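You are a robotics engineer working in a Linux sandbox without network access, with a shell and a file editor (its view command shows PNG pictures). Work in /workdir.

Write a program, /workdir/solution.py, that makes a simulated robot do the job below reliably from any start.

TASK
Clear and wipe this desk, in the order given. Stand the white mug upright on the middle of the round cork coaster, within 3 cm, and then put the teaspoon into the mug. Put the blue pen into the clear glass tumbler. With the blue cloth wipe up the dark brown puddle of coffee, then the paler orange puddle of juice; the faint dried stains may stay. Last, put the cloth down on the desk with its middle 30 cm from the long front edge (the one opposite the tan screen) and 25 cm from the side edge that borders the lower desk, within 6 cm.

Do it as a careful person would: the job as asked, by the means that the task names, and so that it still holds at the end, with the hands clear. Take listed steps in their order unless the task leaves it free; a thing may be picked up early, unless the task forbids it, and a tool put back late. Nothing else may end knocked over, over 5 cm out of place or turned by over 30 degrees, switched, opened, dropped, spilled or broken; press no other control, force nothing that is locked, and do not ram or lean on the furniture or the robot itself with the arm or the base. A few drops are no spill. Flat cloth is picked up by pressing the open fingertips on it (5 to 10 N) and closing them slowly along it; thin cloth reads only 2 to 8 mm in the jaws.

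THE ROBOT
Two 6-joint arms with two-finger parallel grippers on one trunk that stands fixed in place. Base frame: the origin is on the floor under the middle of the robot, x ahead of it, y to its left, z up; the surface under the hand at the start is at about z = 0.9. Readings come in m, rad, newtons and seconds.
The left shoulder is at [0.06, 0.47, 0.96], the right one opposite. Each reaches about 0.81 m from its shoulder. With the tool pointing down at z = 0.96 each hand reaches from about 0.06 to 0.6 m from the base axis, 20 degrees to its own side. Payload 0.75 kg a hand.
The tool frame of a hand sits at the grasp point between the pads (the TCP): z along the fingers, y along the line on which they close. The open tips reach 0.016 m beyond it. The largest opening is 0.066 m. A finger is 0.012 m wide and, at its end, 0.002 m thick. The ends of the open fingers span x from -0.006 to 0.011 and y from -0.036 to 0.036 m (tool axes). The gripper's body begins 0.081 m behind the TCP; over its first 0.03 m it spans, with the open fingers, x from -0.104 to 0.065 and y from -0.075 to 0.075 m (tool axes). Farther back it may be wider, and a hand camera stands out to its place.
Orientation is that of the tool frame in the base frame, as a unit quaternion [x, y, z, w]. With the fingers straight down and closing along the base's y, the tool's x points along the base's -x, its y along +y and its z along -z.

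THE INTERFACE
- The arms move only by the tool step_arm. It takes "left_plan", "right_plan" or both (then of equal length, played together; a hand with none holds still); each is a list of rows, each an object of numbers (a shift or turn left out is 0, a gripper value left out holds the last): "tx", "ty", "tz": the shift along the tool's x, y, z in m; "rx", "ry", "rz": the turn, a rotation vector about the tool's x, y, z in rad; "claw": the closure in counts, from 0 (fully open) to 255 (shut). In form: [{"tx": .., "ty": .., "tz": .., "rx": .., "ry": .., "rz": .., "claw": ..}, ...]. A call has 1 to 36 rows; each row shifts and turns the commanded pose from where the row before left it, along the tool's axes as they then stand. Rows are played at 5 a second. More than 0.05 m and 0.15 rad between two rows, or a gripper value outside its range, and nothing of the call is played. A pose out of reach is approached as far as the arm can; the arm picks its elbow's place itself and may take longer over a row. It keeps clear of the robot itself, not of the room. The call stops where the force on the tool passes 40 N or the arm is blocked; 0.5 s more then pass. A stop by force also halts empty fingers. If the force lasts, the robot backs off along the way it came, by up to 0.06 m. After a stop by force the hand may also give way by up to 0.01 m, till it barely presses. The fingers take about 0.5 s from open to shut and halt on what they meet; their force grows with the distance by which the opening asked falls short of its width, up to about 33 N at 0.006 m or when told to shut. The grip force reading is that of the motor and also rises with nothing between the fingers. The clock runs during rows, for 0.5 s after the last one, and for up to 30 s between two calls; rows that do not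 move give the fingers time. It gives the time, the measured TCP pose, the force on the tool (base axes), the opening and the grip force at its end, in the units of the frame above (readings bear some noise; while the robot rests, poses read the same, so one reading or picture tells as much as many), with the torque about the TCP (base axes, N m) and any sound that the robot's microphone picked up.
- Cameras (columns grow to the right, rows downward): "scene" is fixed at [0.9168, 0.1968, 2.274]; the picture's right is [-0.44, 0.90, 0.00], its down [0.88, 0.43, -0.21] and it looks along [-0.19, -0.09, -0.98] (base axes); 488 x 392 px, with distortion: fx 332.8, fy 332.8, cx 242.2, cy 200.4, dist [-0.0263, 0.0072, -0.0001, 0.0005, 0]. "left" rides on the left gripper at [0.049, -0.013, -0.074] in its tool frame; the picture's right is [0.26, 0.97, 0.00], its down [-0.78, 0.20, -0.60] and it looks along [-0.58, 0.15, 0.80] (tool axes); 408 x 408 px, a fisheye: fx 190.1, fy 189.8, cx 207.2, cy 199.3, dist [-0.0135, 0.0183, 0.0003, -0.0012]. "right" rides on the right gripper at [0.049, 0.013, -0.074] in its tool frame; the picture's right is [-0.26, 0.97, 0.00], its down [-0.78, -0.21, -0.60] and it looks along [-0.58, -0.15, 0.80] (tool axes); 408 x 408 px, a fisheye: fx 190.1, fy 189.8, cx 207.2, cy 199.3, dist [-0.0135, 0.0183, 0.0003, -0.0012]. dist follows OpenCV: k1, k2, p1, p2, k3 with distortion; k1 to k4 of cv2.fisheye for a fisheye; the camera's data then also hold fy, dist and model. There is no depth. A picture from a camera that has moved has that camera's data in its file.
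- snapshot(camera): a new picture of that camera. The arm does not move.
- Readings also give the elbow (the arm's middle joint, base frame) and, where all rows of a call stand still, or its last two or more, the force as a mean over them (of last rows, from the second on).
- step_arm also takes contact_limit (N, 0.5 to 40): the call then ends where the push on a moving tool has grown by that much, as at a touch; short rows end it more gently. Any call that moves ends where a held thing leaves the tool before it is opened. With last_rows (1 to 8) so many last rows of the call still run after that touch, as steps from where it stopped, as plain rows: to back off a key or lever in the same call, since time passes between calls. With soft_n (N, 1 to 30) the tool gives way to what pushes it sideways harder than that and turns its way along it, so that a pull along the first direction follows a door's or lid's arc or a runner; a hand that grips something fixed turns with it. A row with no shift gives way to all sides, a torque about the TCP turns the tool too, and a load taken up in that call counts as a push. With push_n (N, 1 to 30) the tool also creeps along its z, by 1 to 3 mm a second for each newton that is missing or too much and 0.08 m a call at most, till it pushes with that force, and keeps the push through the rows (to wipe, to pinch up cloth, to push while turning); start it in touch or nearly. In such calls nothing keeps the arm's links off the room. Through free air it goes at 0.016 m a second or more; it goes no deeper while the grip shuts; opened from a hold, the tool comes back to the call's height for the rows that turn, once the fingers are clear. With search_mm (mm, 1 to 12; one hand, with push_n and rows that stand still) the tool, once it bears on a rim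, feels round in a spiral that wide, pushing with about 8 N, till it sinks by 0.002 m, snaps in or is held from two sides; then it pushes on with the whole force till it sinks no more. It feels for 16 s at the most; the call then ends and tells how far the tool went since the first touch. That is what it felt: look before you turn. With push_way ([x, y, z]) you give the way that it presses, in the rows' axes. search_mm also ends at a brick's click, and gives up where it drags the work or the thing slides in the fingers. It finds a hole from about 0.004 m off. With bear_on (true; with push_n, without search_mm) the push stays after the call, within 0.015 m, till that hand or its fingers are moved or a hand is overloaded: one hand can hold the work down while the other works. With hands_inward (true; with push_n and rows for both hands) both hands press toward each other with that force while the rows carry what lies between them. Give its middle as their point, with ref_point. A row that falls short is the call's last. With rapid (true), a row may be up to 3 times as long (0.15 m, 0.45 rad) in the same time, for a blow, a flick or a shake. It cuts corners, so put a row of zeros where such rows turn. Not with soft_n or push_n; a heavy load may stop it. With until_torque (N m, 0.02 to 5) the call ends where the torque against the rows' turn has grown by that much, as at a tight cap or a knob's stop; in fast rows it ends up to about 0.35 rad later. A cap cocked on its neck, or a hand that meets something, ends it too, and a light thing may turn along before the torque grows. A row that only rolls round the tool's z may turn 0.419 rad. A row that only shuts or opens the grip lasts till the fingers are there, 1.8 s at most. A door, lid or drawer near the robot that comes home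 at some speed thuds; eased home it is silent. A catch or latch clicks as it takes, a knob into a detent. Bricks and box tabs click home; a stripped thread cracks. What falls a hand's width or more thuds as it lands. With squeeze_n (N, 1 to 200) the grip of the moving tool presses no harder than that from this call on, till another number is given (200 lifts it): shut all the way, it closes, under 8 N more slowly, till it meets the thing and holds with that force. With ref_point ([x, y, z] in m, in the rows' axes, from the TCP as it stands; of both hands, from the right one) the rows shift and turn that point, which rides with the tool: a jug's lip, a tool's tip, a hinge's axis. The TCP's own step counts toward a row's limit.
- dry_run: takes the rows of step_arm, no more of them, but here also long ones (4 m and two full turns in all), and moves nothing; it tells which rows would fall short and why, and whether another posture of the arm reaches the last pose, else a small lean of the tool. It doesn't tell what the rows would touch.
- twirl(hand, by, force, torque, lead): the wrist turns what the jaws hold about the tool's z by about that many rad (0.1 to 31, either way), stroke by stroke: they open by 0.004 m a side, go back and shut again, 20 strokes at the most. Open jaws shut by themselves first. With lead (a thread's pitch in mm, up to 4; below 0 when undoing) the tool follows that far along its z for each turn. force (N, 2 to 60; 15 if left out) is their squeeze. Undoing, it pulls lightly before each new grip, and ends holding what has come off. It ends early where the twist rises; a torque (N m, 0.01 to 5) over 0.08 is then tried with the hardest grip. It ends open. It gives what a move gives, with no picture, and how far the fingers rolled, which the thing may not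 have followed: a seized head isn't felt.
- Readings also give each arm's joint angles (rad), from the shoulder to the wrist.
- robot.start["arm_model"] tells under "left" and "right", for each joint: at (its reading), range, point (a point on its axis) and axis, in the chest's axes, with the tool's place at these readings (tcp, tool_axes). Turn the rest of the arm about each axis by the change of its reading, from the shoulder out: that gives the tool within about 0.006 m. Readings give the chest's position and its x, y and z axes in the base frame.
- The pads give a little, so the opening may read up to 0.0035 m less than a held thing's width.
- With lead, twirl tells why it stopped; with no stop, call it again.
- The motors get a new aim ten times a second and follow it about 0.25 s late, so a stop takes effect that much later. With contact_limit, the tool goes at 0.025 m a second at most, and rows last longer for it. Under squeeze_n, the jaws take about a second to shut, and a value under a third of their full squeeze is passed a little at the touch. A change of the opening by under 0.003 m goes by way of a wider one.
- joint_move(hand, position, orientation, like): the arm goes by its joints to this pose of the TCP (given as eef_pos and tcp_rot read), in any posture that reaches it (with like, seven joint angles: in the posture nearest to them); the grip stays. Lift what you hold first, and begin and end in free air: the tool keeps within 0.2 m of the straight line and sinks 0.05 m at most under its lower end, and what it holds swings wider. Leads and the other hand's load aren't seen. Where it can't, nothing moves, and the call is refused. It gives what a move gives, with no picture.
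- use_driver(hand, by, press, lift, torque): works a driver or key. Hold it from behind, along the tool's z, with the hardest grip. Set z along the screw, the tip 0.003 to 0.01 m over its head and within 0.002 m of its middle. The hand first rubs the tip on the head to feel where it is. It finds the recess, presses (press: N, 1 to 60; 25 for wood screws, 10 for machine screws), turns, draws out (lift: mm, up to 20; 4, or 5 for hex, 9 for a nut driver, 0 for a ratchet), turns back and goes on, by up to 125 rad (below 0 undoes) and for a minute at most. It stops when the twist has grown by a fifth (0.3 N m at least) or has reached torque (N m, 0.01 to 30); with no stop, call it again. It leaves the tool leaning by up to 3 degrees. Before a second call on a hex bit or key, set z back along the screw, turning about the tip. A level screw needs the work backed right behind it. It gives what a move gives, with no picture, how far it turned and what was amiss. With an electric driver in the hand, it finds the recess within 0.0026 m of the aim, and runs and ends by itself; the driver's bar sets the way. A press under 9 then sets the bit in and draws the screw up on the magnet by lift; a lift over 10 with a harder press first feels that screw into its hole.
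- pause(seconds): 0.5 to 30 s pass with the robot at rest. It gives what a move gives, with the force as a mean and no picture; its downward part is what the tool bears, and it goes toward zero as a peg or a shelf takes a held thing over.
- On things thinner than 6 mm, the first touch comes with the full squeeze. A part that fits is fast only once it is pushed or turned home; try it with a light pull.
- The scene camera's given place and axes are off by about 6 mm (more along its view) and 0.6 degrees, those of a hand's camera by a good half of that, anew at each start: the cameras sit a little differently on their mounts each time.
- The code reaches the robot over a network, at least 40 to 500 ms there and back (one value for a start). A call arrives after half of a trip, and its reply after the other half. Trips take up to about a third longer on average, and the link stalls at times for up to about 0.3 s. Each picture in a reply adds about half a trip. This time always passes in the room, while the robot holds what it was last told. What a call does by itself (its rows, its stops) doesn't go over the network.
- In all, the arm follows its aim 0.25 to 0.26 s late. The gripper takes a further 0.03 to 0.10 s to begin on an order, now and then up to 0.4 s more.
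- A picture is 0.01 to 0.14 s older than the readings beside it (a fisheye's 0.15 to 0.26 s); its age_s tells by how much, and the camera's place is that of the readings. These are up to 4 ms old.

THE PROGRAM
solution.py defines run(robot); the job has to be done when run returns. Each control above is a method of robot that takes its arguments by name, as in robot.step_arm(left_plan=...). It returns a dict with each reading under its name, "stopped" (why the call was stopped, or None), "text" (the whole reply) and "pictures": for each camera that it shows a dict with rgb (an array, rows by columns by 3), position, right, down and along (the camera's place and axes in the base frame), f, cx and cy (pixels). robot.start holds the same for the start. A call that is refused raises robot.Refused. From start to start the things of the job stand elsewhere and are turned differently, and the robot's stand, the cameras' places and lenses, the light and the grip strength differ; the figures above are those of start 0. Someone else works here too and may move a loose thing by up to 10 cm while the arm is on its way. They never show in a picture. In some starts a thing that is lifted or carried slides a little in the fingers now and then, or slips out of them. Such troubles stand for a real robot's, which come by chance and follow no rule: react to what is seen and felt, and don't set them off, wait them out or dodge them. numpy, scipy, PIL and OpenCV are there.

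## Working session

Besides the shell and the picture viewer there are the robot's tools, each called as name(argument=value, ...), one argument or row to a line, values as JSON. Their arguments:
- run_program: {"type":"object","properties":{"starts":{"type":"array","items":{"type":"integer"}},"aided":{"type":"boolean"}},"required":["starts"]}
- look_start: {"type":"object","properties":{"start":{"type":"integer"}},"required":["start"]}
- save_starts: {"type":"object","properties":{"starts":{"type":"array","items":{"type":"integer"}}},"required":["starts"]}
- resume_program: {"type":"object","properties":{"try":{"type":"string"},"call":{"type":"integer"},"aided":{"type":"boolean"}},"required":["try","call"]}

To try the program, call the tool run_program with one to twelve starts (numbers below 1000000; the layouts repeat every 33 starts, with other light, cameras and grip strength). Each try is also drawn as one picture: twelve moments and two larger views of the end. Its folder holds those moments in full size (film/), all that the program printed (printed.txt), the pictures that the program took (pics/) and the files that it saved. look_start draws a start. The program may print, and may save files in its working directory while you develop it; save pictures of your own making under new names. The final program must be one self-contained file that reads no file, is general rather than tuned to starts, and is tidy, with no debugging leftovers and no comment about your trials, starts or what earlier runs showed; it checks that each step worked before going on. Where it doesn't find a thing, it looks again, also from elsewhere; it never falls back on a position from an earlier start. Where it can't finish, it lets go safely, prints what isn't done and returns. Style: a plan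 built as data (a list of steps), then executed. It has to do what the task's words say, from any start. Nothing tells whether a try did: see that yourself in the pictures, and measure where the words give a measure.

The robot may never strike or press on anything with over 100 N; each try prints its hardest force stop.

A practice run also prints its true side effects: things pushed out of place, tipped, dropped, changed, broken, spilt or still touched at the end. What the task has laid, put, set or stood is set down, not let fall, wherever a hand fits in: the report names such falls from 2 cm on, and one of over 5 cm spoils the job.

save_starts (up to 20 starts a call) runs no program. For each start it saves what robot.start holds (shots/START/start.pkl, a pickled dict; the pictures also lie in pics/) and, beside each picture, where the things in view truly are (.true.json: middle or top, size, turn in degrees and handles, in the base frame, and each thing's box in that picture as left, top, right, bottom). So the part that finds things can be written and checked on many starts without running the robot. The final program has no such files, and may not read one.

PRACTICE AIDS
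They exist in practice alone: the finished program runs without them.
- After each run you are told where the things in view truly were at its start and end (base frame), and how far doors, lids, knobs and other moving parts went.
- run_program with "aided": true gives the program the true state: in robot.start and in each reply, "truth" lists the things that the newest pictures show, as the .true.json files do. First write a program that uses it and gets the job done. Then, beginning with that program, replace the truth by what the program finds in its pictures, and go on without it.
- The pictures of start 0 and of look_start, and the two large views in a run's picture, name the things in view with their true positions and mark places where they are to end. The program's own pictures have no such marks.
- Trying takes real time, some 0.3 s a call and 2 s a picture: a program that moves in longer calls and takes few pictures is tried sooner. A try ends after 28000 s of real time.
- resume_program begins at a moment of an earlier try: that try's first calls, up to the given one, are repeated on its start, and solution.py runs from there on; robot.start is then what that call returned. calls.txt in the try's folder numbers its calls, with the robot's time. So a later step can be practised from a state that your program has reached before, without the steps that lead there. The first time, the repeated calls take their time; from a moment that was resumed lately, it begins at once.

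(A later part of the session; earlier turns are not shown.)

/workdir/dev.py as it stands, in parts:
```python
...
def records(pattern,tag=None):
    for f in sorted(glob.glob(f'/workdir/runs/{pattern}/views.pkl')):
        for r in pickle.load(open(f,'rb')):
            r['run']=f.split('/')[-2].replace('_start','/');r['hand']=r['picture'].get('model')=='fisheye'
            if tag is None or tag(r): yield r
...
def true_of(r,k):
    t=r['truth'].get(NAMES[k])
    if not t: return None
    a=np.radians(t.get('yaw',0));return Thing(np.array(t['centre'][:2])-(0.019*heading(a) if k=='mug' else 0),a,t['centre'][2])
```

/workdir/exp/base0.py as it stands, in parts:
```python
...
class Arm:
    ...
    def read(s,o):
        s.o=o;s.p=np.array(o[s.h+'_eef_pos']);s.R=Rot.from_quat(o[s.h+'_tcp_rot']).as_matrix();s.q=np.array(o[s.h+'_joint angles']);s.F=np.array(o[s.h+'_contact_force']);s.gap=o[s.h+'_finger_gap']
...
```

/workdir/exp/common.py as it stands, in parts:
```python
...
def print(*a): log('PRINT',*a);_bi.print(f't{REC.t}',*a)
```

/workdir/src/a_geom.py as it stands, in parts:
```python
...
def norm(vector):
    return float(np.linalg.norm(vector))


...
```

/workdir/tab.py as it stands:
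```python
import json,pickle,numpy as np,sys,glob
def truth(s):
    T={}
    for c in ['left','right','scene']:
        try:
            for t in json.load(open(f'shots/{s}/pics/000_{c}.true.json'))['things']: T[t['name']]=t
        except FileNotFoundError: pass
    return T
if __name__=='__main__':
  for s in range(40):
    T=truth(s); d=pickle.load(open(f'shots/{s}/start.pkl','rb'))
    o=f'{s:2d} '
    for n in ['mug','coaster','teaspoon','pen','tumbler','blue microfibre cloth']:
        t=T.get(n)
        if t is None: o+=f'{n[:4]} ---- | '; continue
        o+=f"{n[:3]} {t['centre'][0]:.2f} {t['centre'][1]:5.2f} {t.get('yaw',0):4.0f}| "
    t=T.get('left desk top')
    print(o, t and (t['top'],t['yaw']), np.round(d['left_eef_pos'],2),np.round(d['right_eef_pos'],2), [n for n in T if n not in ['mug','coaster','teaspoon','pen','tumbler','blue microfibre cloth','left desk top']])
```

```bash
cd /workdir && cat src/i_grips.py src/i_grips2.py src/j_cell.py
```

```text
# ---------------------------------------------------------------------------------------------
# Choosing grips
# ---------------------------------------------------------------------------------------------
MUG_GAP, STICK_GAP = 0.04, 0.04
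RIM_DEPTH = 0.026
GRIP_FROM_END = 0.024
CUP_FLOOR = 0.008
EASY = 2.2
STICK_TILTS = tuple(np.radians([-12, 0, 12, 25, 38, 48]))
FINGER_ENDS = finger_points(0.01)
MUG_LOAD = np.vstack([at_height(MUG_RADIUS * circle(8), z) for z in (0, MUG_HEIGHT)] + [[0.078, 0, 0.04]])
STICK_LOAD = np.linspace((-STICK_LENGTH / 2, 0, 0), (STICK_LENGTH / 2, 0, 0), 6)


@dataclass
class Grip:
    """A way to take a thing: the tool's pose, the thing's pose in the tool, and the tool's
    poses on the way to where it lets go."""
    side: str
    grasp: Pose
    held: Pose
    gap: float
    cost: float
    delivery: tuple = ()


def strain(room, side, poses, gap, load=None):
    """How awkward these tool poses are for an arm; infinite where one cannot be taken."""
    postures = []
    for pose in poses:
        q = joints_for(side, pose)
        if q is None or not within_limits(q, 0.05) or (postures and np.abs(q - postures[-1]).max() > 1.2):
            return np.inf
        postures.append(q)
    clear = min(room.clearance(side, q, gap, load, touching=True) for q in postures)
    q = np.array(postures)
    awkward = 1.5 * ramp(q[:, 2], 0.9, 0.31) ** 2 + ramp(q[:, 4], 0.6, 0.08) ** 2 + \
        0.5 * ramp(q[:, 4], 1.95, 2.17) + 0.25 * np.abs(q[:, 3]) + 0.04 * np.abs(q[:, 5])
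    return np.inf if clear < 0.008 else awkward.max() + 2 * ramp(clear, 0.03, 0.008) ** 2


def backed_off(pose, back=0.03, up=0.04):
    return pose.moved(up * UP - back * pose.R[:, 2])


def cheapest(grips, deliver):
    """The grip that costs least together with its delivery, or None."""
    best = None
    for grip in sorted((grip for grip in grips if np.isfinite(grip.cost)), key=lambda grip: grip.cost):
        if best and grip.cost >= best.cost:
            break
        cost, delivery = deliver(grip)
        if grip.cost + cost < (best.cost if best else np.inf):
            best = replace(grip, cost=grip.cost + cost, delivery=delivery)
    return best


def upright(thing):
    return Pose(at_height(thing.xy, thing.base), about_z(thing.angle))


def mug_grips(room, side, mug):
    """Pinches of the rim, with one finger inside, away from the handle."""
    for spot, way, tilt, roll in product(np.radians(np.arange(60, 301, 15)), (1, -1),
                                         np.radians([0, 15, 28, 40, 50]), (0, np.pi)):
        R = tool_axes(spot + way * np.pi / 2, tilt, roll)
        pinch = at_height((MUG_RADIUS - MUG_WALL / 2) * heading(spot), MUG_HEIGHT - RIM_DEPTH / 2)
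        on_mug = Pose(pinch - R @ (0.004, 0, TIP - RIM_DEPTH / 2 / np.cos(tilt / 1.5)), R)
        grasp = upright(mug) @ on_mug
        cost = 0.5 * tilt + 0.1 * roll + 0.6 * ramp(abs(wrap(spot)), 1.9, 1.0)
        yield Grip(side, grasp, on_mug.inverse(), MUG_GAP,
                   cost + strain(room, side, (backed_off(grasp), grasp), MUG_GAP))


def stand_on(room, grip, coaster):
    """The cost and the tool's poses for standing the gripped mug on the coaster."""
    options, now = [], bearing((grip.grasp @ grip.held).R[:, 0])
    for turn in np.radians(np.arange(-75, 76, 15)):
        mug = Thing(coaster.xy - 0.005 * heading(now + turn), now + turn, base=DESK_Z + COASTER_HEIGHT)
        down = upright(mug) @ grip.held.inverse()
        poses = (down.moved(0.025 * UP), down)
        options.append((0.2 * abs(turn) + strain(room, grip.side, (backed_off(down), *poses), MUG_GAP,
                                                 grip.held.apply(MUG_LOAD)), poses))
    return min(options, key=lambda option: option[0])


def stick_grip(room, side, stick, reverse, from_end, tilt, roll, skew=0.0, lean=0.0):
    """A grip of a lying stick, so far from its trailing end. Jaws set askew turn it as they shut."""
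    ahead, behind = stick.angle + np.pi * reverse, STICK_LENGTH / 2 - from_end
    R = about_z(ahead + skew) @ about_x(lean) @ tool_axes(0, tilt, roll)
    spot = at_height(stick.xy - behind * heading(ahead), DESK_Z + 0.005)
    grasp = Pose(spot - R @ (0.004, 0, TIP - 0.005), R)
    grasp = grasp.moved((DESK_Z - grasp.apply(FINGER_ENDS)[:, 2].min()) * UP)
    taken = Pose(spot + at_height(behind * heading(ahead + skew), 0), about_z(ahead + skew))
    gap = STICK_GAP + (FULL_GAP - STICK_GAP) * ramp(abs(skew), 0.1, 0.7)
    cost = 0.3 * abs(tilt) + 3 * skew ** 2 + 20 * lean ** 2 + ramp(from_end, 0.02, 0.008)
    return Grip(side, grasp, grasp.inverse() @ taken, gap,
                cost + strain(room, side, (backed_off(grasp), grasp), gap))


def insert_into(room, grip, cup):
    """The cost and the tool's poses for standing the gripped stick in a cup: over it and in it."""
    options, toward = [], bearing(cup.xy - SHOULDER[grip.side][:2])
    for swing, lean, flip in product(np.radians(np.arange(-80, 81, 16)), np.radians([0, -10, 10, -19, 19]),
                                     (0, np.pi)):
        R = about_z(toward + swing) @ about_y(np.pi / 2 - lean) @ about_x(flip)
        way, middle = R[:, 0] / -R[2, 0], at_height(cup.xy, cup.base + 0.06)
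        poses = tuple(Pose(middle + way * (middle[2] - z) - R[:, 0] * STICK_LENGTH / 2, R) @ grip.held.inverse()
                      for z in (cup.base + MUG_HEIGHT + 0.02, cup.base + CUP_FLOOR))
        options.append((8 * lean ** 2 + strain(room, grip.side, (*poses, backed_off(poses[1], 0.05, 0.02)),
                                               0.03), poses))
    return min(options, key=lambda option: option[0])


def plan_mug(room, mug, coaster):
    return cheapest([grip for side in SHOULDER for grip in mug_grips(room, side, mug)],
                    lambda grip: stand_on(room, grip, coaster))


def plan_stick(room, stick, cup, either_way, spots):
    """The best grip for putting a stick into a cup, and whether it leads there at once. If not,
    it lays the stick down at one of the free spots, from which that is easy."""
    @cache
    def insertion(side, tilt, roll):
        return insert_into(room, stick_grip(room, side, stick, 0, GRIP_FROM_END, tilt, roll), cup)

    def complete(lying, side, reverse, tilt, roll, skew=0.0):
        grip = stick_grip(room, side, lying, reverse, GRIP_FROM_END, tilt, roll, skew)
        cost, delivery = insertion(side, tilt, roll) if np.isfinite(grip.cost) else (0, ())
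        return replace(grip, cost=grip.cost + cost, delivery=delivery)

    def cost_of(grip):
        return grip.cost

    ways = (0, 1) if either_way else (0,)
    direct = min((complete(stick, *choice) for choice in product(
        SHOULDER, ways, STICK_TILTS, (0, np.pi), np.radians([0, -15, 15, -30, 30]))), key=cost_of)
    if direct.cost < EASY:
        return direct, True
    holds = sorted(product(SHOULDER, STICK_TILTS, (0, np.pi)), key=lambda hold: insertion(*hold)[0])
    holds = [hold for side in SHOULDER for hold in [h for h in holds if h[0] == side][:3]
             if np.isfinite(insertion(*hold)[0])]
    layings = sorted(((min((complete(lying, side, 0, tilt, roll).cost for side, tilt, roll in holds),
                           default=np.inf) + 2 * norm(lying.xy - stick.xy), i) for i, lying in enumerate(spots)))

    def lay_down(grip):
        best = (np.inf, ())
        for onward, i in layings:
            if onward >= min(best[0], direct.cost - 0.5):
                break
            for turn in ways:
                down = Pose(at_height(spots[i].xy, DESK_Z + 0.005),
                            about_z(spots[i].angle + np.pi * turn)) @ grip.held.inverse()
                poses = (backed_off(down, 0.01, 0.03), down)
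                best = min(best, (onward + 0.5 * strain(room, grip.side, poses, 0.03, grip.held.apply(STICK_LOAD)),
                                  poses), key=lambda option: option[0])
        return best

    rng, grips = np.random.default_rng(0), []
    for count in range(40000):
        side, roll = rng.choice(list(SHOULDER)), rng.choice((0, np.pi))
        from_end, tilt, skew, lean = rng.uniform((0.01, -1, -1, -1), (0.13 if either_way else 0.085, 1, 1, 1))
        daring = min(count / 4000, 1)
        grip = stick_grip(room, side, stick, 0, from_end, 0.93 * tilt, roll, 0.78 * daring * skew,
                          0.3 * daring * lean)
        if np.isfinite(grip.cost):
            grips.append(replace(grip, cost=grip.cost + ramp(from_end, 0.12, 0.132)))
        if len(grips) >= 60:
            break
    relay = cheapest(sorted(grips, key=cost_of)[:12], lay_down)
    if relay and relay.cost < direct.cost + 1:
        return relay, False
    return (direct if np.isfinite(direct.cost) else None), True


def free_spots(desk, things, name):
    """Places where a stick may be laid down, well on the desk and away from the other things."""
    keep_off = [(thing.outline, 0.03) for thing in things.values() if len(thing.outline)]
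    keep_off += [(things[cup].xy[None], 0.1) for cup in ("mug", "tumbler") if cup in things]
    keep_off += [(np.linspace(*things[other].ends(), 8), 0.05) for other in ("pen", "spoon")
                 if other in things and other != name]
    spots = [Thing(desk.place(side, front), angle) for side, front, angle in product(
        np.arange(0.15, 0.9, 0.04), np.arange(0.04, 0.36, 0.04), np.radians(np.arange(0, 360, 20)))]
    return [spot for spot in spots if desk.inset(np.array(spot.ends())).min() > 0.025 and
            all(to_segment(points, *spot.ends()).min() > apart for points, apart in keep_off)]


# ---------------------------------------------------------------------------------------------
# Planning the work with the cloth
# ---------------------------------------------------------------------------------------------
CLOTH_THICKNESS = 0.012
CLOTH_LIFT = 0.07
CLOTH_RELEASE_GAP = 0.055
CLOTH_LOAD = np.array([[x, y, z] for x in (-0.09, 0, 0.09) for y in (-0.04, 0.04) for z in (-0.03, 0.02)])
SCRUB = np.array([[-0.065, 0], [0.025, 0], [0.025, 0.014], [-0.04, 0.014], [-0.04, -0.014], [0.025, -0.014],
                  [0.025, 0], [-0.05, 0]])


def lying(xy, angle):
    return Pose(at_height(xy, DESK_Z + CLOTH_THICKNESS), about_z(angle))


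def crowding(things, xy, angle):
    """How near a cloth lying there comes to the other things and to the puddles still there."""
    spine = xy - 0.07 * heading(angle), xy + 0.07 * heading(angle)
    radii = {"mug": MUG_RADIUS, "tumbler": GLASS_RADIUS, "coaster": COASTER_RADIUS, "coffee": 0.04, "juice": 0.04}
    gaps = [to_segment(things[name].xy, *spine) - radius for name, radius in radii.items() if name in things]
    if "mug" in things:
        gaps.append(to_segment(things["mug"].xy + 0.06 * heading(things["mug"].angle), *spine) - 0.015)
    return 5 * float((ramp(np.array(gaps + [1.0]), 0.075, 0.0) ** 2).sum())


def leaning_away(things, cloth, lean):
    """The cloth's pose, tipped so that the hand on it leans away from the mug."""
    toward = unit(things["mug"].xy - cloth.p[:2]) if "mug" in things else np.zeros(2)
    return cloth.moved(0.0, at_height(-lean * leftward(toward), 0))


def cloth_grips(room, side, cloth):
    """Pinches across the cloth's middle."""
    for flip, skew, tilt in product((0, np.pi), np.radians([0, -15, 15]), np.radians([0, -12, 12, -24, 24])):
        R = tool_axes(0, tilt)
        on_cloth = Pose(-TIP * R[:, 2], R)
        grasp = lying(cloth.xy, cloth.angle + flip + skew) @ on_cloth
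        cost = 4 * abs(tilt) + 3 * abs(skew)
        yield Grip(side, grasp, on_cloth.inverse(), FULL_GAP,
                   cost + strain(room, side, (grasp.moved(CLOTH_LIFT * UP), grasp), FULL_GAP))


def easiest(room, grip, options, gap):
    """Of options (cost, the tool's poses), the one that costs least with its strain and roll."""
    best, roll = (np.inf, ()), joints_for(grip.side, grip.grasp)[5]
    for cost, poses in sorted(options, key=lambda option: option[0]):
        if cost >= best[0]:
            break
        cost += strain(room, grip.side, poses[:3], gap)
        if np.isfinite(cost):
            cost += 0.2 * abs(joints_for(grip.side, poses[0])[5] - roll)
            best = min(best, (cost, poses), key=lambda option: option[0])
    return best


def scrub_over(room, grip, things, name):
    """The cost and the tool's poses for sweeping the cloth broadside over a puddle, from beside it."""
    others, options = {key: thing for key, thing in things.items() if key != name}, []
    for way, flip, lean in product(np.radians(np.arange(0, 360, 20)), (1, -1), np.radians([0, 15])):
        spots = things[name].xy + SCRUB @ np.array([heading(way), leftward(heading(way))])
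        angle = way + flip * np.pi / 2
        down = leaning_away(things, lying(spots[0], angle), lean) @ grip.held.inverse()
        if room.desk.inset(spots).min() > 0.02:
            options.append((max(crowding(others, xy, angle) for xy in spots) + 2 * lean,
                            (down.moved(CLOTH_LIFT * UP), *(down.moved(at_height(xy - spots[0], 0)) for xy in spots))))
    return easiest(room, grip, options, 0.02)


def lay_at(room, grip, things, goal):
    """The cost and the tool's poses for laying the cloth down at the goal, clear of the rest."""
    options = []
    for shift, angle in product(np.vstack([[0, 0], 0.014 * circle(8), 0.028 * circle(8)]),
                                np.radians(np.arange(0, 360, 20))):
        cost = crowding(things, goal + shift, angle) + 600 * norm(shift) ** 2
        for lean in np.radians([0, 15, 28]):
            down = leaning_away(things, lying(goal + shift, angle), lean) @ grip.held.inverse()
            options.append((cost + 1.5 * lean, (down.moved(-CLOTH_LIFT * down.R[:, 2]), down)))
    return easiest(room, grip, options, CLOTH_RELEASE_GAP)


def plan_cloth(room, things, goal):
    def deliver(grip):
        costs = [scrub_over(room, grip, things, name)[0] for name in ("coffee", "juice") if name in things]
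        cost, poses = lay_at(room, grip, things, goal)
        return 0.2 * (cost + sum(costs)), poses

    return cheapest([grip for side in SHOULDER for grip in cloth_grips(room, side, things["cloth"])], deliver)


# ---------------------------------------------------------------------------------------------
# The robot with what it knows of the desk
# ---------------------------------------------------------------------------------------------
FOLDED = np.array([0.0, -0.55, 1.5, 0.0, 2.0, 0.0])
LOADS = {"mug": MUG_LOAD, "spoon": STICK_LOAD, "pen": STICK_LOAD, "cloth": CLOTH_LOAD}
PUDDLES = ("coffee", "juice")
SAME_PLACE = 0.012


class Cell:
    """`things` holds what the latest pictures show on the desk; `load` names what `grip` holds."""

    def __init__(self, robot):
        self.robot = robot
        self.arms = {side: Arm(robot, side) for side in SHOULDER}
        self.calibration = Calibration(self.arms, View(robot.start["pictures"]["scene"]).pose)
        self.desk, self.scene, self.things = None, None, {}
        self.load, self.grip = None, None
        self.puddles, self.wiped, self.in_cups, self.doubted = {}, set(), {}, {}

    @property
    def arm(self):
        """The arm that is at work."""
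        return self.arms[self.grip.side]

    def room(self, *without):
        return Room(self.desk, self.things, without)

    def load_points(self):
        return self.grip.held.apply(LOADS[self.load]) if self.load else None

    def scene_view(self, picture=None):
        view = View(picture or self.robot.snapshot(camera="scene")["pictures"]["scene"])
        view.pose = self.calibration.scene_pose()
        for arm in self.arms.values():
            hide_arm(view, arm.side, arm.q, arm.gap)
        return self.finish(view)

    def hand_view(self, arm, margin=5):
        view = View(self.robot.snapshot(camera=arm.side)["pictures"][arm.side])
        view.pose = arm.pose @ arm.mount
        hide_own_hand(view, arm.pose, arm.gap, margin)
        return self.finish(view)

    def finish(self, view):
        if self.load in ("mug", "spoon", "pen"):
            view.hide(self.arm.pose.apply(with_edges(self.load_points())), 8 if view.fisheye else 1)
        return view.balance(self.desk)

    def travel(self, arm, q, gap=None, speed=0.22):
        path = self.room().route(arm.side, arm.q, q, max(arm.gap, gap or 0), self.load_points())
        arm.follow(path[1:], speed, gap, rest=1)

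    def parking(self, side):
        """The folded posture that hides the least of the work from the scene camera."""
        eye = self.calibration.scene_pose().p
        spots = self.desk.place(*np.meshgrid(np.arange(-0.05, 0.9, 0.05), np.arange(-0.03, 0.36, 0.05)))

        def hidden(q):
            elbow, wrist, tool = chain(side, q)
            parts = np.vstack([np.linspace(elbow, wrist, 4), tool.apply([(0, 0, -0.1), (0, 0, 0)])])
            shadows = eye[:2] + (parts - eye)[:, :2] * ((DESK_Z - eye[2]) / (parts[:, 2:] - eye[2]))
            apart = np.linalg.norm(spots.reshape(-1, 1, 2) - shadows, axis=-1).min(1)
            return ramp(apart, 0.2, 0.08).sum() + 0.5 * abs(q[0] - 0.4)

        return min((np.r_[swing, FOLDED[1:]] for swing in np.arange(-1.0, 1.7, 0.2)), key=hidden)

    def park(self, *arms):
        for arm in arms or sorted(self.arms.values(), key=lambda arm: arm.pose.p[2]):
            q = self.parking(arm.side)
            if np.abs(arm.q - q).max() > 0.25:
                self.travel(arm, q)

    def map_desk(self):
        self.scene.pose = self.calibration.scene_pose()
        desk = find_desk(self.scene)
        if desk is not None and (desk.corner_seen or not (self.desk and self.desk.corner_seen)):
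            self.desk = desk
        if self.desk is None:
            raise Setback("the desk is not in sight")
        self.things, self.puddles = {}, {}
        self.note(self.scene.balance(self.desk))

    def note(self, view):
        """Add what a picture shows of the things that are not yet found."""
        gone = {*self.things, *self.in_cups, self.load, "puddles" if len(self.puddles) == 2 else None}
        found = find_things(view, self.desk, [name for name in SOUGHT if name not in gone], self.things)
        self.puddles = {name: found.pop(name) for name in PUDDLES if name in found} | self.puddles
        self.things |= found | {name: puddle for name, puddle in self.puddles.items() if name not in self.wiped}
        for cup in set(self.in_cups.values()) & set(self.things):
            self.things[cup].filled = True

    def survey(self):
        """Fold the arms away and look at the whole desk afresh."""
        self.park()
        self.scene, self.things = self.scene_view(), {}
        self.note(self.scene)

    def search(self, names):
        """Look for missing things again, with the arms elsewhere and through the hands' cameras."""
        self.note(self.scene_view())
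        for arm in self.arms.values():
            for q in self.sighting_postures(arm, landmarks(self.desk, self.things), 4):
                if set(names) <= set(self.things):
                    break
                self.travel(arm, q, FULL_GAP)
                self.note(self.scene_view())
                self.note(self.hand_view(arm))
            self.park(arm)

    def glance(self, name):
        """A thing as it shows now, at or near its known place; None if it does not show."""
        known = self.things[name]
        others = {key: thing for key, thing in self.things.items() if key != name and
                  {key, name} != {"mug", "coaster"}}
        seen = [find_things(view, self.desk, [name], others, known.xy, 0.19).get(name)
                for view in (self.scene_view(), self.hand_view(self.arm))]
        seen = [replace(thing, base=known.base, filled=known.filled) for thing in seen if thing]
        return known if any(same_place(name, thing, known) for thing in seen) else next(iter(seen), None)

    def sighting_postures(self, arm, outlines, count=6):
        """Varied postures from which the hand's camera sees much of the outlines."""
        points, _, kinds, _ = outlines
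        swing = MIRROR[arm.side] * bearing(points.mean(0) - SHOULDER[arm.side])
        room, options = self.room(), []
        for q in np.random.default_rng(0).uniform((swing - 0.9, -0.6, 0.7, -0.9, 0.8, -1.7),
                                                  (swing + 0.9, 0.6, 2.2, 0.9, 2.0, 1.7), (2500, 6)):
            tool = forward(arm.side, q)
            if 1.08 < tool.p[2] < 1.24 and room.clearance(arm.side, q, FULL_GAP) > 0.07:
                rays = tool.inverse().apply(points) - arm.mount.p
                length = np.linalg.norm(rays, axis=1)
                shown = (rays @ unit((-0.1, 0, 1)) > 0.87 * length) * ramp(length, 0.75, 0.3)
                options.append((np.sqrt(np.bincount(kinds, shown, 3)) @ (1.5, 1, 0.5), q))
        good = [q for _, q in sorted(options, key=lambda option: -option[0])[:60]]
        chosen = good[:1]
        while 0 < len(chosen) < count:
            chosen.append(max(good, key=lambda q: min(norm((q - c) * (2, 2, 1, 1, 1.5, 0.5)) for c in chosen)))
        return chosen

    def calibrate(self, arm):
        outlines, shots = landmarks(self.desk, self.things), []
        postures = self.sighting_postures(arm, outlines)
        while postures:
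            postures.sort(key=lambda q: np.abs(q - arm.q).sum())
            self.travel(arm, postures.pop(0), FULL_GAP)
            shots.append((arm.reading, self.hand_view(arm, 10)))
        if shots:
            self.calibration.sight_fingers(arm.side, [view for _, view in shots], arm.gap)
            for reading, view in shots:
                self.calibration.sight(arm.side, reading, view, outlines, 8)
            self.calibration.solve()
            self.map_desk()
            self.park(arm)

    def prepare(self):
        """Find the desk, and calibrate the cameras and the arms against each other."""
        self.scene = self.scene_view(self.robot.start["pictures"]["scene"])
        self.map_desk()
        for arm in self.arms.values():
            arm.fall_in_step()
        self.park()
        self.scene = self.scene_view()
        self.map_desk()
        for arm in sorted(self.arms.values(), key=lambda arm: norm(SHOULDER[arm.side][:2] - self.desk.corner)):
            self.calibrate(arm)
        self.survey()


def same_place(name, seen, known):
    turned = abs(wrap(2 * (seen.angle - known.angle))) / 2 if name in ("pen", "spoon", "cloth") else 0.0
    return norm(seen.xy - known.xy) < SAME_PLACE * (2 if name == "cloth" else 1) and turned < 0.25
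```

```bash
cd /workdir && cat src/k_skills.py src/l_plan.py exp/common.py exp/recorder.py exp/e6.py exp/feas.py
```

```text
# ---------------------------------------------------------------------------------------------
# Handling things
# ---------------------------------------------------------------------------------------------
HELD_GAPS = {"mug": (0.002, 0.02), "spoon": (0.001, 0.02), "pen": (0.004, 0.02), "cloth": (0.002, 0.05)}


def reach_for(cell, name, grip):
    """Bring the open hand over a thing and see that it is still there."""
    if grip is None:
        raise Setback(f"no way to take the {name} was found")
    cell.grip = grip
    cell.travel(cell.arm, joints_for(grip.side, backed_off(grip.grasp, *hover_of(name))), grip.gap)
    known, doubted = cell.things[name], cell.doubted.pop(name, None)
    if cell.glance(name) is not known and not (doubted and same_place(name, doubted, known)):
        cell.doubted[name] = known
        raise Setback(f"the {name} does not show where it was")
    return cell.arm


def hover_of(name):
    return (0.0, CLOTH_LIFT) if name == "cloth" else (0.03, 0.04)


def take(cell, name, lift, steps=4):
    """Shut the jaws on a thing and lift it by that shift."""
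    cell.arm.grip(0.0, steps)
    cell.load = name
    check_hold(cell)
    del cell.things[name]
    cell.arm.glide(cell.grip.grasp.moved(lift), 0.05)
    check_hold(cell)


def holds(cell):
    least, most = HELD_GAPS[cell.load]
    return least < cell.arm.gap < most


def check_hold(cell):
    if not holds(cell):
        raise Setback(f"the {cell.load} is not in the hand")


def carry(cell, end):
    """Take the load to this pose of the tool, no higher than it takes."""
    arm, room, load, start = cell.arm, cell.room(), cell.load_points(), cell.arm.pose
    across = at_height(leftward(unit((end.p - start.p)[:2])), 0)
    middle = start.moved((end.p - start.p) / 2, turn_of(end.R @ start.R.T) / 2)
    detours = sorted(product((0, 0.03, 0.1, 0.14), (0, 0.05, -0.05, 0.1, -0.1)), key=lambda d: 2 * d[0] + abs(d[1]))
    for rise, aside in detours if cell.load in ("mug", "cloth") else ():
        corners = start, start.moved(rise * UP), middle.moved(rise * UP + aside * across), end.moved(rise * UP), end
        legs = [arm.line(a, b) for a, b in zip(corners, corners[1:])]
        if all(leg is not None for leg in legs):
            clear = [room.clearance(arm.side, q, arm.gap, load, touching=True) for q in np.vstack(legs)]
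            if min(clear) > min(0.018, clear[0], clear[-1]) - 0.003:
                arm.follow(np.vstack(legs), 0.1, rest=1)
                break
    else:
        cell.travel(arm, joints_for(arm.side, end), speed=0.15)
    check_hold(cell)


def bring_to(cell, name, plan):
    """Carry the load over the thing of that name, wherever it shows by then. Gives the tool's
    poses over it and down at it."""
    poses = cell.grip.delivery
    for _ in range(3):
        carry(cell, poses[0])
        cell.arm.settle(poses[0])
        known, seen, doubted = cell.things[name], cell.glance(name), cell.doubted.pop(name, None)
        if seen is known or (seen is None and doubted and same_place(name, doubted, known)):
            return poses
        if seen is None:
            cell.doubted[name] = known
            break
        cell.things[name] = seen
        cost, poses = plan(cell.room(), cell.grip, seen)
        if not np.isfinite(cost):
            break
    raise Setback(f"the {name} does not show where it was")


def lower(cell, down, way=-UP):
    """Bring the hand down till it or its load meets something."""
    cell.arm.glide(down.moved(-0.012 * way), 0.05)
    return cell.arm.touch(down, way)


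def let_go(cell, gap, back, up):
    """Open the jaws and draw the hand back and up."""
    arm = cell.arm
    arm.grip(gap, 4)
    if cell.load in ("mug", "spoon", "pen") and cell.load not in cell.in_cups:
        pose = arm.pose @ cell.grip.held
        cell.things[cell.load] = Thing(pose.p[:2], bearing(pose.R[:, 0]))
    cell.load = None
    arm.withdraw(up * UP - back * arm.pose.R[:, 2], -0.05 * arm.pose.R[:, 2], up * UP)
    arm.withdraw(0.03 * (UP - arm.pose.R[:, 2]), -0.04 * arm.pose.R[:, 2])


def set_down(cell, over, down):
    carry(cell, over)
    lower(cell, down)
    let_go(cell, cell.grip.gap, 0.03, 0.04)


def recover(cell):
    """Come to rest after a setback: put back what is held, open the hand and draw it clear."""
    for arm in cell.arms.values():
        if not arm.in_step:
            arm.fall_in_step()
    if cell.grip is None:
        return
    arm, grasp = cell.arm, cell.grip.grasp
    if cell.load and holds(cell):
        lowest = arm.pose.apply(cell.load_points())[:, 2].min()
        upright_stick = cell.load in ("spoon", "pen") and abs((arm.pose @ cell.grip.held).R[2, 0]) > 0.7
        rise = DESK_Z + (MUG_HEIGHT + 0.03 if upright_stick else 0.03) - lowest
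        if rise > 0.005:
            arm.withdraw(rise * UP)
        set_down(cell, grasp.moved(0.035 * UP), grasp)
    elif cell.load or arm.pose.p[2] < DESK_Z + LOOSE_HEIGHT:
        cell.load = None
        let_go(cell, max(arm.gap, cell.grip.gap), 0.03, 0.04)


# ---------------------------------------------------------------------------------------------
# The steps of the job, and how each is checked. A check gives None where it cannot tell.
# ---------------------------------------------------------------------------------------------
def stand_mug(cell):
    things = cell.things
    grip = plan_mug(cell.room("mug"), things["mug"], things["coaster"])
    arm = reach_for(cell, "mug", grip)
    arm.glide(grip.grasp, 0.06)
    take(cell, "mug", 0.035 * UP)
    _, down = bring_to(cell, "coaster", stand_on)
    if not lower(cell, down):
        raise Setback("the mug did not come to stand")
    let_go(cell, MUG_GAP, 0.03, 0.04)
    cell.survey()


def mug_stands(cell):
    if {"mug", "coaster"} <= set(cell.things):
        return norm(cell.things["mug"].xy - cell.things["coaster"].xy) < 0.02
    return None


def put_into(name, cup, cell):
    things = cell.things
    grip, direct = plan_stick(cell.room(name), things[name], things[cup], name == "pen",
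                              free_spots(cell.desk, things, name))
    reach_for(cell, name, grip)
    lower(cell, grip.grasp)
    take(cell, name, backed_off(grip.grasp).p - grip.grasp.p)
    if direct:
        over, down = bring_to(cell, cup, insert_into)
        lower(cell, down, unit(down.p - over.p))
        check_hold(cell)
        cell.glance(cup)
        cell.in_cups[name], cell.things[cup].filled = cup, True
        let_go(cell, 0.03, 0.05, 0.02)
        cell.hand_view(cell.arm)
    else:
        set_down(cell, *grip.delivery)
    cell.survey()


def stands_in(name, cell):
    return name in cell.in_cups


def cloth_goal(cell):
    return cell.desk.place(CLOTH_FROM_SIDE, CLOTH_FROM_FRONT)


def hold_cloth(cell):
    """Pinch the cloth up across its middle, unless it is in the hand."""
    if cell.load != "cloth":
        grip = plan_cloth(cell.room("cloth"), cell.things, cloth_goal(cell))
        reach_for(cell, "cloth", grip)
        if not lower(cell, grip.grasp):
            raise Setback("the fingers did not meet the cloth")
        take(cell, "cloth", CLOTH_LIFT * UP, 10)
    return cell.arm


def wipe(name, cell):
    arm = hold_cloth(cell)
    cost, poses = scrub_over(cell.room(), cell.grip, cell.things, name)
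    if not np.isfinite(cost):
        raise Setback(f"no way to wipe the {name} was found")
    carry(cell, poses[0])
    if not lower(cell, poses[1]):
        raise Setback("the cloth did not meet the desk")
    pressed = (forward(arm.side, arm.aim).p[2] - poses[1].p[2]) * UP
    legs = [arm.line(a.moved(pressed), b.moved(pressed)) for a, b in zip(poses[1:], poses[2:])]
    arm.follow(np.vstack([leg for leg in legs if leg is not None]), 0.06, free=False)
    aside = poses[0].moved(0.05 * unit(poses[1].p - poses[2].p) + 0.03 * UP)
    arm.glide(poses[-1].moved(CLOTH_LIFT * UP), 0.1)
    check_hold(cell)
    if np.isfinite(strain(cell.room(), arm.side, [aside], arm.gap, cell.load_points())):
        arm.glide(aside, 0.1)
    if is_dry(cell.puddles[name], [cell.scene_view(), cell.hand_view(arm)]):
        cell.wiped.add(name)
        del cell.things[name]


def is_dry(puddle, views):
    """Whether the views show the puddle's place, and no wet patch at or around it."""
    grid = Grid.around(puddle.xy, 0.06, 0.002)
    shown, wet = np.zeros((2, *grid.xy.shape[:2]), bool)
    for view in views:
        tone, seen = view.top(grid)
        seen &= ~morph(tone[..., 1] < -0.15, cv2.MORPH_DILATE, 2) & (grid.distance(puddle.xy) < 0.06)
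        shown |= seen
        wet |= seen & (blur(tone[..., 1], 1.5) > 0.1) & (tone[..., 0] > -1.3)
    return shown[grid.distance(puddle.xy) < 0.035].mean() > 0.8 and wet.sum() * grid.cell ** 2 < 2e-4


def is_wiped(name, cell):
    return name in cell.wiped


def lay_cloth(cell):
    arm = hold_cloth(cell)
    cost, poses = lay_at(cell.room(), cell.grip, cell.things, cloth_goal(cell))
    if not np.isfinite(cost):
        raise Setback("no way to lay the cloth down was found")
    carry(cell, poses[0])
    arm.glide(poses[1].moved(0.006 * UP), 0.06)
    let_go(cell, CLOTH_RELEASE_GAP, 0.05, 0.015)
    cell.survey()


def cloth_lies(cell):
    if cell.load == "cloth" or len(cell.wiped) < len(PUDDLES):
        return False
    return norm(cell.things["cloth"].xy - cloth_goal(cell)) < 0.045 if "cloth" in cell.things else None


# ---------------------------------------------------------------------------------------------
# The plan
# ---------------------------------------------------------------------------------------------
@dataclass(frozen=True)
class Step:
    words: str
    needs: tuple
    act: object
    check: object


PLAN = [
    Step("stand the mug on the coaster", ("mug", "coaster"), stand_mug, mug_stands),
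    Step("put the teaspoon into the mug", ("spoon", "mug"),
         partial(put_into, "spoon", "mug"), partial(stands_in, "spoon")),
    Step("put the pen into the tumbler", ("pen", "tumbler"),
         partial(put_into, "pen", "tumbler"), partial(stands_in, "pen")),
    Step("wipe up the coffee", ("cloth", "coffee"), partial(wipe, "coffee"), partial(is_wiped, "coffee")),
    Step("wipe up the juice", ("cloth", "juice"), partial(wipe, "juice"), partial(is_wiped, "juice")),
    Step("lay the cloth down at its place", ("cloth",), lay_cloth, cloth_lies),
]
ATTEMPTS = 8


def come_to_rest(cell):
    """Let go of everything safely, fold the arms away and look at the desk."""
    for _ in range(4):
        try:
            recover(cell)
            return cell.survey()
        except (Setback, cell.robot.Refused) as trouble:
            print(f"While letting go: {trouble}")


def execute(cell, plan):
    """Always work on the first step that is not seen to be done. Gives the steps left undone."""
    done, tries = {}, Counter()
    while True:
        done |= {step: verdict for step in plan if (verdict := step.check(cell)) is not None}
        undone = [step for step in plan if not done.get(step)]
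        if not undone or tries[undone[0]] == ATTEMPTS:
            return undone
        step = undone[0]
        tries[step] += 1
        missing = [name for name in step.needs if name not in cell.things and name != cell.load]
        try:
            if cell.load and (missing or cell.load not in step.needs):
                come_to_rest(cell)
            elif missing:
                cell.search(missing)
            else:
                step.act(cell)
        except (Setback, cell.robot.Refused) as trouble:
            print(f"While trying to {step.words}: {trouble}")
            come_to_rest(cell)


def run(robot):
    cell = Cell(robot)
    cell.prepare()
    undone = execute(cell, PLAN)
    if undone:
        come_to_rest(cell)
        print("Not done: " + "; ".join(step.words for step in undone))
    else:
        print("The desk is cleared and wiped.")
import time as _time, sys as _sys, copy as _copy
_w0=_time.time()
NAMES={'mug':'mug','coaster':'coaster','spoon':'teaspoon','pen':'pen','tumbler':'tumbler','cloth':'blue microfibre cloth'}
VIEWS=[];CELL=[None]
def _true(k):
    t=REC.truth.get(NAMES.get(k))
    return None if not t else np.array(t['centre'][:2])-(0.019*heading(np.radians(t.get('yaw',0))) if k=='mug' else 0)
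def cmp(cell):
    o=''
    for k in (*NAMES,'coffee','juice'):
        if k not in cell.things: o+=f' {k} --'
        elif _true(k) is None: o+=f' {k} @{np.round(cell.desk.measure(cell.things[k].xy),3)}'
        else: o+=f' {k} {np.round((cell.things[k].xy-_true(k))*1e3).astype(int)}({cell.things[k].score:.2f})'
    log('MAP',o)
def tr(*names):
    for k in names:
        t=REC.truth.get(NAMES.get(k))
        if t: log('     TRUE',k,{a:b for a,b in t.items() if a not in('name','box','handles','size','corners','own_corners')})
def _head(): return f'  #{len(REC.calls)-1} t{REC.t} w{int(_time.time()-_w0)}'
def _stack():
    f=_sys._getframe(2);o=[]
    while f and f.f_code.co_name not in('execute','run'):
        if not f.f_code.co_name.startswith(('_','<')): o.append(f.f_code.co_name)
        f=f.f_back
    return '/'.join(o[::-1])
def _wrap(owner,name,after):
    f0=getattr(owner,name) if not isinstance(owner,dict) else owner[name]
    def _w(*a,**k):
        r=f0(*a,**k);after(r,*a,**k);return r
    if isinstance(owner,dict): owner[name]=_w
    else: setattr(owner,name,_w)
def _fol(r,s,*a,**k):
    log(_head(),_stack(),s.side,'p',s.pose.p.round(3),'err',np.round((s.pose.p-forward(s.side,s.aim).p)*1e3).astype(int),'F',s.force,'gap',s.gap)
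    c=CELL[0]
    if c and c.load and NAMES[c.load] in REC.fresh:
        t=REC.truth[NAMES[c.load]];e=s.pose@c.grip.held
        log('       held',c.load,'off',np.round((np.array(t['centre'])-e.apply((0.019,0,0.047) if c.load=='mug' else (0,0,0)))*1e3).astype(int),{a:b for a,b in t.items() if a not in('name','box','handles','size','corners','own_corners')})
_wrap(Arm,'follow',_fol)
_wrap(Arm,'grip',lambda r,s,*a,**k:log(_head(),_stack(),s.side,'grip',a,'p',s.pose.p.round(3),'gap',s.gap))
_wrap(Cell,'__init__',lambda r,s,*a:CELL.__setitem__(0,s))
_wrap(Cell,'note',lambda r,s,*a:cmp(s))
_wrap(Cell,'prepare',lambda r,s:log('X',s.calibration.x.round(6).tolist(),s.desk))
_wrap(Calibration,'solve',lambda r,s:log('miss',r,len(s.sightings)))
def _ft(r,view,desk,names=(),known=None,near=None,*a):
    if near is not None: log('   GLANCE','hand' if view.fisheye else 'scene',names,{k:(np.round((t.xy-near)*1e3).astype(int),round(t.score,2),round(t.angle,2)) for k,t in r.items()},'true',None if _true(names[0]) is None else np.round((_true(names[0])-near)*1e3).astype(int))
_wrap(globals(),'find_things',_ft)
_v0=View.__init__
def _vi(s,p): _v0(s,p);s.picture=p
View.__init__=_vi
def _fin(r,c,view):
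    p={k:v for k,v in view.picture.items() if k!='rgb'};p['png']=cv2.imencode('.png',view.rgb[...,::-1])[1]
    VIEWS.append(dict(tag=_stack(),call=len(REC.calls)-1,t=REC.t,picture=p,pose=(view.pose.p,view.pose.R),seen=np.packbits(view.seen),desk=c.desk and dict(vars(c.desk)),
        things={k:dict(vars(t)) for k,t in c.things.items()},puddles={k:dict(vars(t)) for k,t in c.puddles.items()},load=c.load,in_cups=dict(c.in_cups),truth=_copy.deepcopy(REC.truth),
        arms={k:(a.q,a.gap) for k,a in c.arms.items()},grip=c.grip and (c.grip.side,c.grip.held.p,c.grip.held.R,c.grip.grasp.p,c.grip.grasp.R)))
_wrap(Cell,'finish',_fin)
def _rf(c,name,g):
    if g: log('PLAN',name,g.side,f'cost {g.cost:.2f} tilt {np.degrees(np.arccos(-g.grasp.R[2,2])):.0f}',joints_for(g.side,g.grasp).round(2),'->',g.delivery and joints_for(g.side,g.delivery[-1]).round(2))
    return _rf0(c,name,g)
_rf0=reach_for;reach_for=_rf
import builtins as _bi
def print(*a): log('PRINT',*a);_bi.print(f't{REC.t}',*a)
import pickle as _pk, traceback as _tb, builtins as _bi
np.set_printoptions(precision=4,suppress=True,linewidth=220)
_f=[None]
def log(*a):
    if _f[0] is None: _f[0]=open('log.txt','w')
    _bi.print(*a,file=_f[0],flush=True)
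class _Rec:
    def __init__(s,r): s.r=r;s.start=r.start;s.Refused=r.Refused;s.calls=[('start',{},{a:b for a,b in r.start.items() if a!='pictures'})];s.truth={t['name']:t for t in r.start.get('truth',[])};s.t=0;s.fresh=set()
    def __getattr__(s,n):
        def f(**k):
            o=getattr(s.r,n)(**k);s.calls.append((n,k,{a:b for a,b in o.items() if a!='pictures'}));s.t=o.get('t',s.t)
            s.fresh={t['name'] for t in o.get('truth') or []}
            for t in o.get('truth') or []: s.truth[t['name']]=t
            if o.get('stopped'): log('  !! call',len(s.calls)-1,n,o['stopped'])
            snd=[l for l in o.get('text','').splitlines() if 'sound' in l.lower() or 'heard' in l.lower()]
            if snd: log('  ** call',len(s.calls)-1,snd)
            return o
        return f
_run=run
def run(robot):
    global REC
    REC=r=_Rec(robot)
    try: _run(r)
    except Exception: log(_tb.format_exc());_bi.print(_tb.format_exc()[-800:])
    finally: _pk.dump(r.calls,open('calls.pkl','wb'));_pk.dump(VIEWS,open('views.pkl','wb'));log('END',_head());_bi.print('end',_head())
PLAN=PLAN[:3];ATTEMPTS=5
exec(open('/workdir/dev.py').read())
def true_things(s):
    T=truth(s);F={}
    for k,n in (('mug','mug'),('coaster','coaster'),('spoon','teaspoon'),('pen','pen'),('tumbler','tumbler')):
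        a=np.radians(T[n]['yaw']);F[k]=Thing(np.array(T[n]['centre'][:2])-(0.019*heading(a) if k=='mug' else 0),a)
    c=np.array(T['blue microfibre cloth']['corners'])[:,:2]
    F['cloth']=Thing(c.mean(0),0,1,np.vstack([np.linspace(c[i],c[(i+1)%4],40) for i in range(4)]))
    c,u,n=true_desk(s)
    return Desk(c,u,True),F
def desc(g):
    if g is None: return 'NONE'
    z=g.grasp.R[:,2];q=joints_for(g.side,g.grasp);q2=joints_for(g.side,g.delivery[-1])
    return f"{g.side[0]} c{g.cost:.1f} t{np.degrees(np.arccos(-z[2])):.0f} b{np.degrees(np.arctan2(g.held.R[0,0],g.held.R[2,0])):.0f} t2={np.degrees(np.arccos(-g.delivery[-1].R[2,2])):.0f} q5 {q[5]:.1f}>{q2[5]:.1f} q3 {q[3]:.1f}>{q2[3]:.1f}"

def d2(g):
    z=g.grasp.R[:,2];return f"{g.side[0]} c{g.cost:.1f} t{np.degrees(np.arccos(-z[2])):.0f} lean {np.degrees(np.arcsin(g.grasp.R[2,1])):.0f} s{g.held.inverse().p[0]:.3f}"
if __name__=='__main__':
  for s in map(int,sys.argv[1:]) if sys.argv[1:] else range(33):
    D,F=true_things(s);t=time.time();o=f'{s:2d}'
    F['mug']=Thing(F['coaster'].xy,F['mug'].angle-0.2)
    for k,cup in (('spoon','mug'),('pen','tumbler')):
        room=Room(D,F,(k,));o+=f' | {k}'
        for _ in range(3):
            t=time.time()
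            g,direct=plan_stick(room,F[k],F[cup],k=='pen',free_spots(D,F,k))
            if direct: o+=f' {desc(g)} {time.time()-t:.1f}s';break
            L=g.delivery[-1]@g.held;sk=np.degrees(wrap(bearing((g.grasp@g.held).R[:,0])-F[k].angle));F[k]=Thing(L.p[:2],bearing(L.R[:,0]))
            o+=f' RELAY {d2(g)} skew {sk:.0f} to {F[k].xy.round(2)} {np.degrees(F[k].angle):.0f} {time.time()-t:.1f}s ->'
        F[cup].filled=True;F.pop(k)
    print(o,flush=True)
```

View /workdir/start0/pics/000_scene.png

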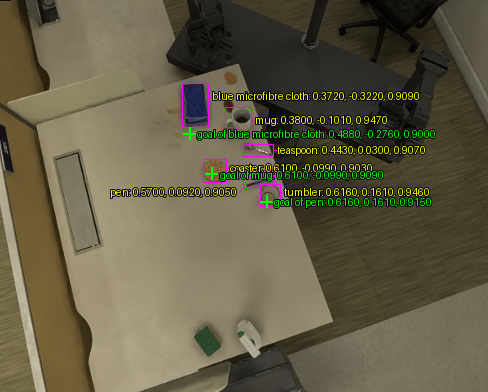

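```bash
cd /workdir && cat > exp/t.py <<'EOF'
exec(open('/workdir/dev.py').read())
ims=[]
for r in records('013_*',lambda r:not r['hand']):
    m,c=true_of(r,'mug'),true_of(r,'coaster')
    if m is None or c is None or r['load']: continue
    if norm(m.xy-c.xy)>0.05: continue
    print(r['run'],r['call'],r['tag'],(m.xy-c.xy).round(3))
EOF
python exp/t.py | head -80; cat mont.py; cat exp/evalscene.py
```

```text
013/10 51 stand_mug/survey/scene_view [-0.011  0.024]
013/10 53 stand_mug/reach_for/glance/scene_view [-0.011  0.024]
013/10 70 stand_mug/survey/scene_view [-0.004  0.006]
013/10 72 stand_mug/reach_for/glance/scene_view [-0.004  0.006]
013/11 52 stand_mug/survey/scene_view [-0.005  0.004]
013/11 54 stand_mug/reach_for/glance/scene_view [-0.005  0.004]
013/11 70 come_to_rest/survey/scene_view [-0.006  0.008]
013/11 72 stand_mug/reach_for/glance/scene_view [-0.006  0.008]
013/11 110 stand_mug/survey/scene_view [-0.006  0.007]
013/11 112 stand_mug/reach_for/glance/scene_view [-0.006  0.007]
013/11 128 come_to_rest/survey/scene_view [-0.006  0.004]
013/11 129 come_to_rest/survey/scene_view [-0.006  0.004]
013/12 53 stand_mug/survey/scene_view [-0.003  0.007]
013/12 55 stand_mug/reach_for/glance/scene_view [-0.003  0.007]
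013/12 71 come_to_rest/survey/scene_view [-0.002  0.003]
013/12 73 stand_mug/reach_for/glance/scene_view [-0.002  0.003]
013/12 109 stand_mug/survey/scene_view [-0.007  0.002]
013/12 111 stand_mug/reach_for/glance/scene_view [-0.007  0.002]
013/12 127 come_to_rest/survey/scene_view [-0.007  0.   ]
013/12 128 come_to_rest/survey/scene_view [-0.007  0.   ]
013/2 71 stand_mug/survey/scene_view [-0.001 -0.008]
013/2 73 stand_mug/reach_for/glance/scene_view [-0.001 -0.008]
013/2 91 come_to_rest/survey/scene_view [-0.004 -0.012]
013/2 93 stand_mug/reach_for/glance/scene_view [-0.004 -0.012]
013/2 131 stand_mug/survey/scene_view [-0.01  -0.004]
013/2 132 come_to_rest/survey/scene_view [-0.01  -0.004]
013/3 51 stand_mug/survey/scene_view [-0.002  0.015]
013/3 53 stand_mug/reach_for/glance/scene_view [-0.002  0.015]
013/3 56 come_to_rest/survey/scene_view [-0.002  0.015]
013/3 58 stand_mug/reach_for/glance/scene_view [-0.002  0.015]
013/3 74 come_to_rest/survey/scene_view [0.002 0.018]
013/3 76 stand_mug/reach_for/glance/scene_view [0.002 0.018]
013/3 79 come_to_rest/survey/scene_view [0.002 0.018]
013/3 81 stand_mug/reach_for/glance/scene_view [0.002 0.018]
013/3 106 come_to_rest/survey/scene_view [0.001 0.035]
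013/3 107 come_to_rest/survey/scene_view [0.001 0.035]
013/4 50 stand_mug/survey/scene_view [-0.003  0.001]
013/4 51 search/scene_view [-0.003  0.001]
013/4 53 search/scene_view [-0.003  0.001]
013/4 56 search/scene_view [-0.003  0.001]
013/4 59 search/scene_view [-0.003  0.001]
013/4 62 search/scene_view [-0.003  0.001]
013/4 66 search/scene_view [-0.003  0.001]
013/4 69 search/scene_view [-0.003  0.001]
013/4 72 search/scene_view [-0.003  0.001]
013/4 75 search/scene_view [-0.003  0.001]
013/4 78 search/scene_view [-0.003  0.001]
013/4 80 search/scene_view [-0.003  0.001]
013/4 83 search/scene_view [-0.003  0.001]
013/4 86 search/scene_view [-0.003  0.001]
013/4 89 search/scene_view [-0.003  0.001]
013/4 93 search/scene_view [-0.003  0.001]
013/4 96 search/scene_view [-0.003  0.001]
013/4 99 search/scene_view [-0.003  0.001]
013/4 102 search/scene_view [-0.003  0.001]
013/4 105 search/scene_view [-0.003  0.001]
013/4 107 search/scene_view [-0.003  0.001]
013/4 110 search/scene_view [-0.003  0.001]
013/4 113 search/scene_view [-0.003  0.001]
013/4 116 search/scene_view [-0.003  0.001]
013/4 120 search/scene_view [-0.003  0.001]
013/4 123 search/scene_view [-0.003  0.001]
013/4 126 search/scene_view [-0.003  0.001]
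013/4 129 search/scene_view [-0.003  0.001]
013/4 132 search/scene_view [-0.003  0.001]
013/4 134 search/scene_view [-0.003  0.001]
013/4 137 search/scene_view [-0.003  0.001]
013/4 140 search/scene_view [-0.003  0.001]
013/4 143 search/scene_view [-0.003  0.001]
013/4 147 search/scene_view [-0.003  0.001]
013/4 150 search/scene_view [-0.003  0.001]
013/4 153 search/scene_view [-0.003  0.001]
013/4 156 search/scene_view [-0.003  0.001]
013/4 159 come_to_rest/survey/scene_view [-0.003  0.001]
013/6 53 stand_mug/survey/scene_view [-0.006  0.007]
013/6 54 search/scene_view [-0.006  0.007]
013/6 56 search/scene_view [-0.006  0.007]
013/6 59 search/scene_view [-0.006  0.007]
013/6 62 search/scene_view [-0.006  0.007]
013/6 65 search/scene_view [-0.006  0.007]
import sys,cv2,numpy as np
def mont(ims,cols,out,scale=1,labels=None):
    ims=[cv2.resize(i,None,fx=scale,fy=scale,interpolation=cv2.INTER_CUBIC if scale>1 else cv2.INTER_AREA) if scale!=1 else i.copy() for i in ims]
    h=max(i.shape[0] for i in ims);w=max(i.shape[1] for i in ims)
    rows=(len(ims)+cols-1)//cols
    M=np.zeros((rows*h,cols*w,3),np.uint8)
    for k,i in enumerate(ims):
        if labels: cv2.putText(i,str(labels[k]),(4,16),cv2.FONT_HERSHEY_SIMPLEX,0.55,(0,255,255),1,cv2.LINE_AA)
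        M[k//cols*h:k//cols*h+i.shape[0],k%cols*w:k%cols*w+i.shape[1]]=i
    cv2.imwrite(out,M)
if __name__=='__main__':
    out=sys.argv[1];cols=int(sys.argv[2]);scale=float(sys.argv[3]);fs=sys.argv[4:]
    mont([cv2.imread(f) for f in fs],cols,out,scale,[f[-26:] for f in fs])
exec(open('dev.py').read())
E={};t0=time.time()
for s in ALL:
    D=start(s);v=View(D['pictures']['scene']).balance();c,u,n=true_desk(s);T=truth(s)
    # stand-in desk: true one, shifted by the coaster's apparent offset
    d=Desk(c,u);co=Survey(v,d).coaster();off=co.xy-T['coaster']['centre'][:2];d=Desk(c+off,u)
    v=scene_view(D).balance(d);F=find_things(v,d)
    for k,tn in [('mug','mug'),('pen','pen'),('spoon','teaspoon'),('tumbler','tumbler'),('cloth','blue microfibre cloth'),('coffee',0),('juice',0)]:
        if k not in F:
            if k not in('juice','cloth'): print(s,k,'missing')
            continue
        if not tn: E.setdefault(k,[]).append([*np.array(d.measure(F[k].xy))*1e3,F[k].area*1e4,0]);continue
        t=T[tn];xy=np.array(t['centre'][:2]);yaw=np.radians(t.get('yaw',0))
        if k=='mug': xy=xy-0.019*heading(yaw)
        e=F[k].xy-off-xy;e=np.array([e@heading(yaw),e@leftward(heading(yaw))])*1e3;a=np.degrees(wrap(F[k].angle-yaw)) if k in('mug','pen','spoon') else 0
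        E.setdefault(k,[]).append([*e,a,F[k].score])
        if k!='cloth' and (norm(e)>8 or abs(a)>15): print(s,k,e.round(),round(a),round(F[k].score,2))
print((time.time()-t0)/len(ALL))
for k,e in E.items(): e=np.array(e);print(k,len(e),'med',np.median(e,0).round(2),'std',e.std(0).round(2),'minscore',np.sort(e[:,3])[:4].round(2))
```

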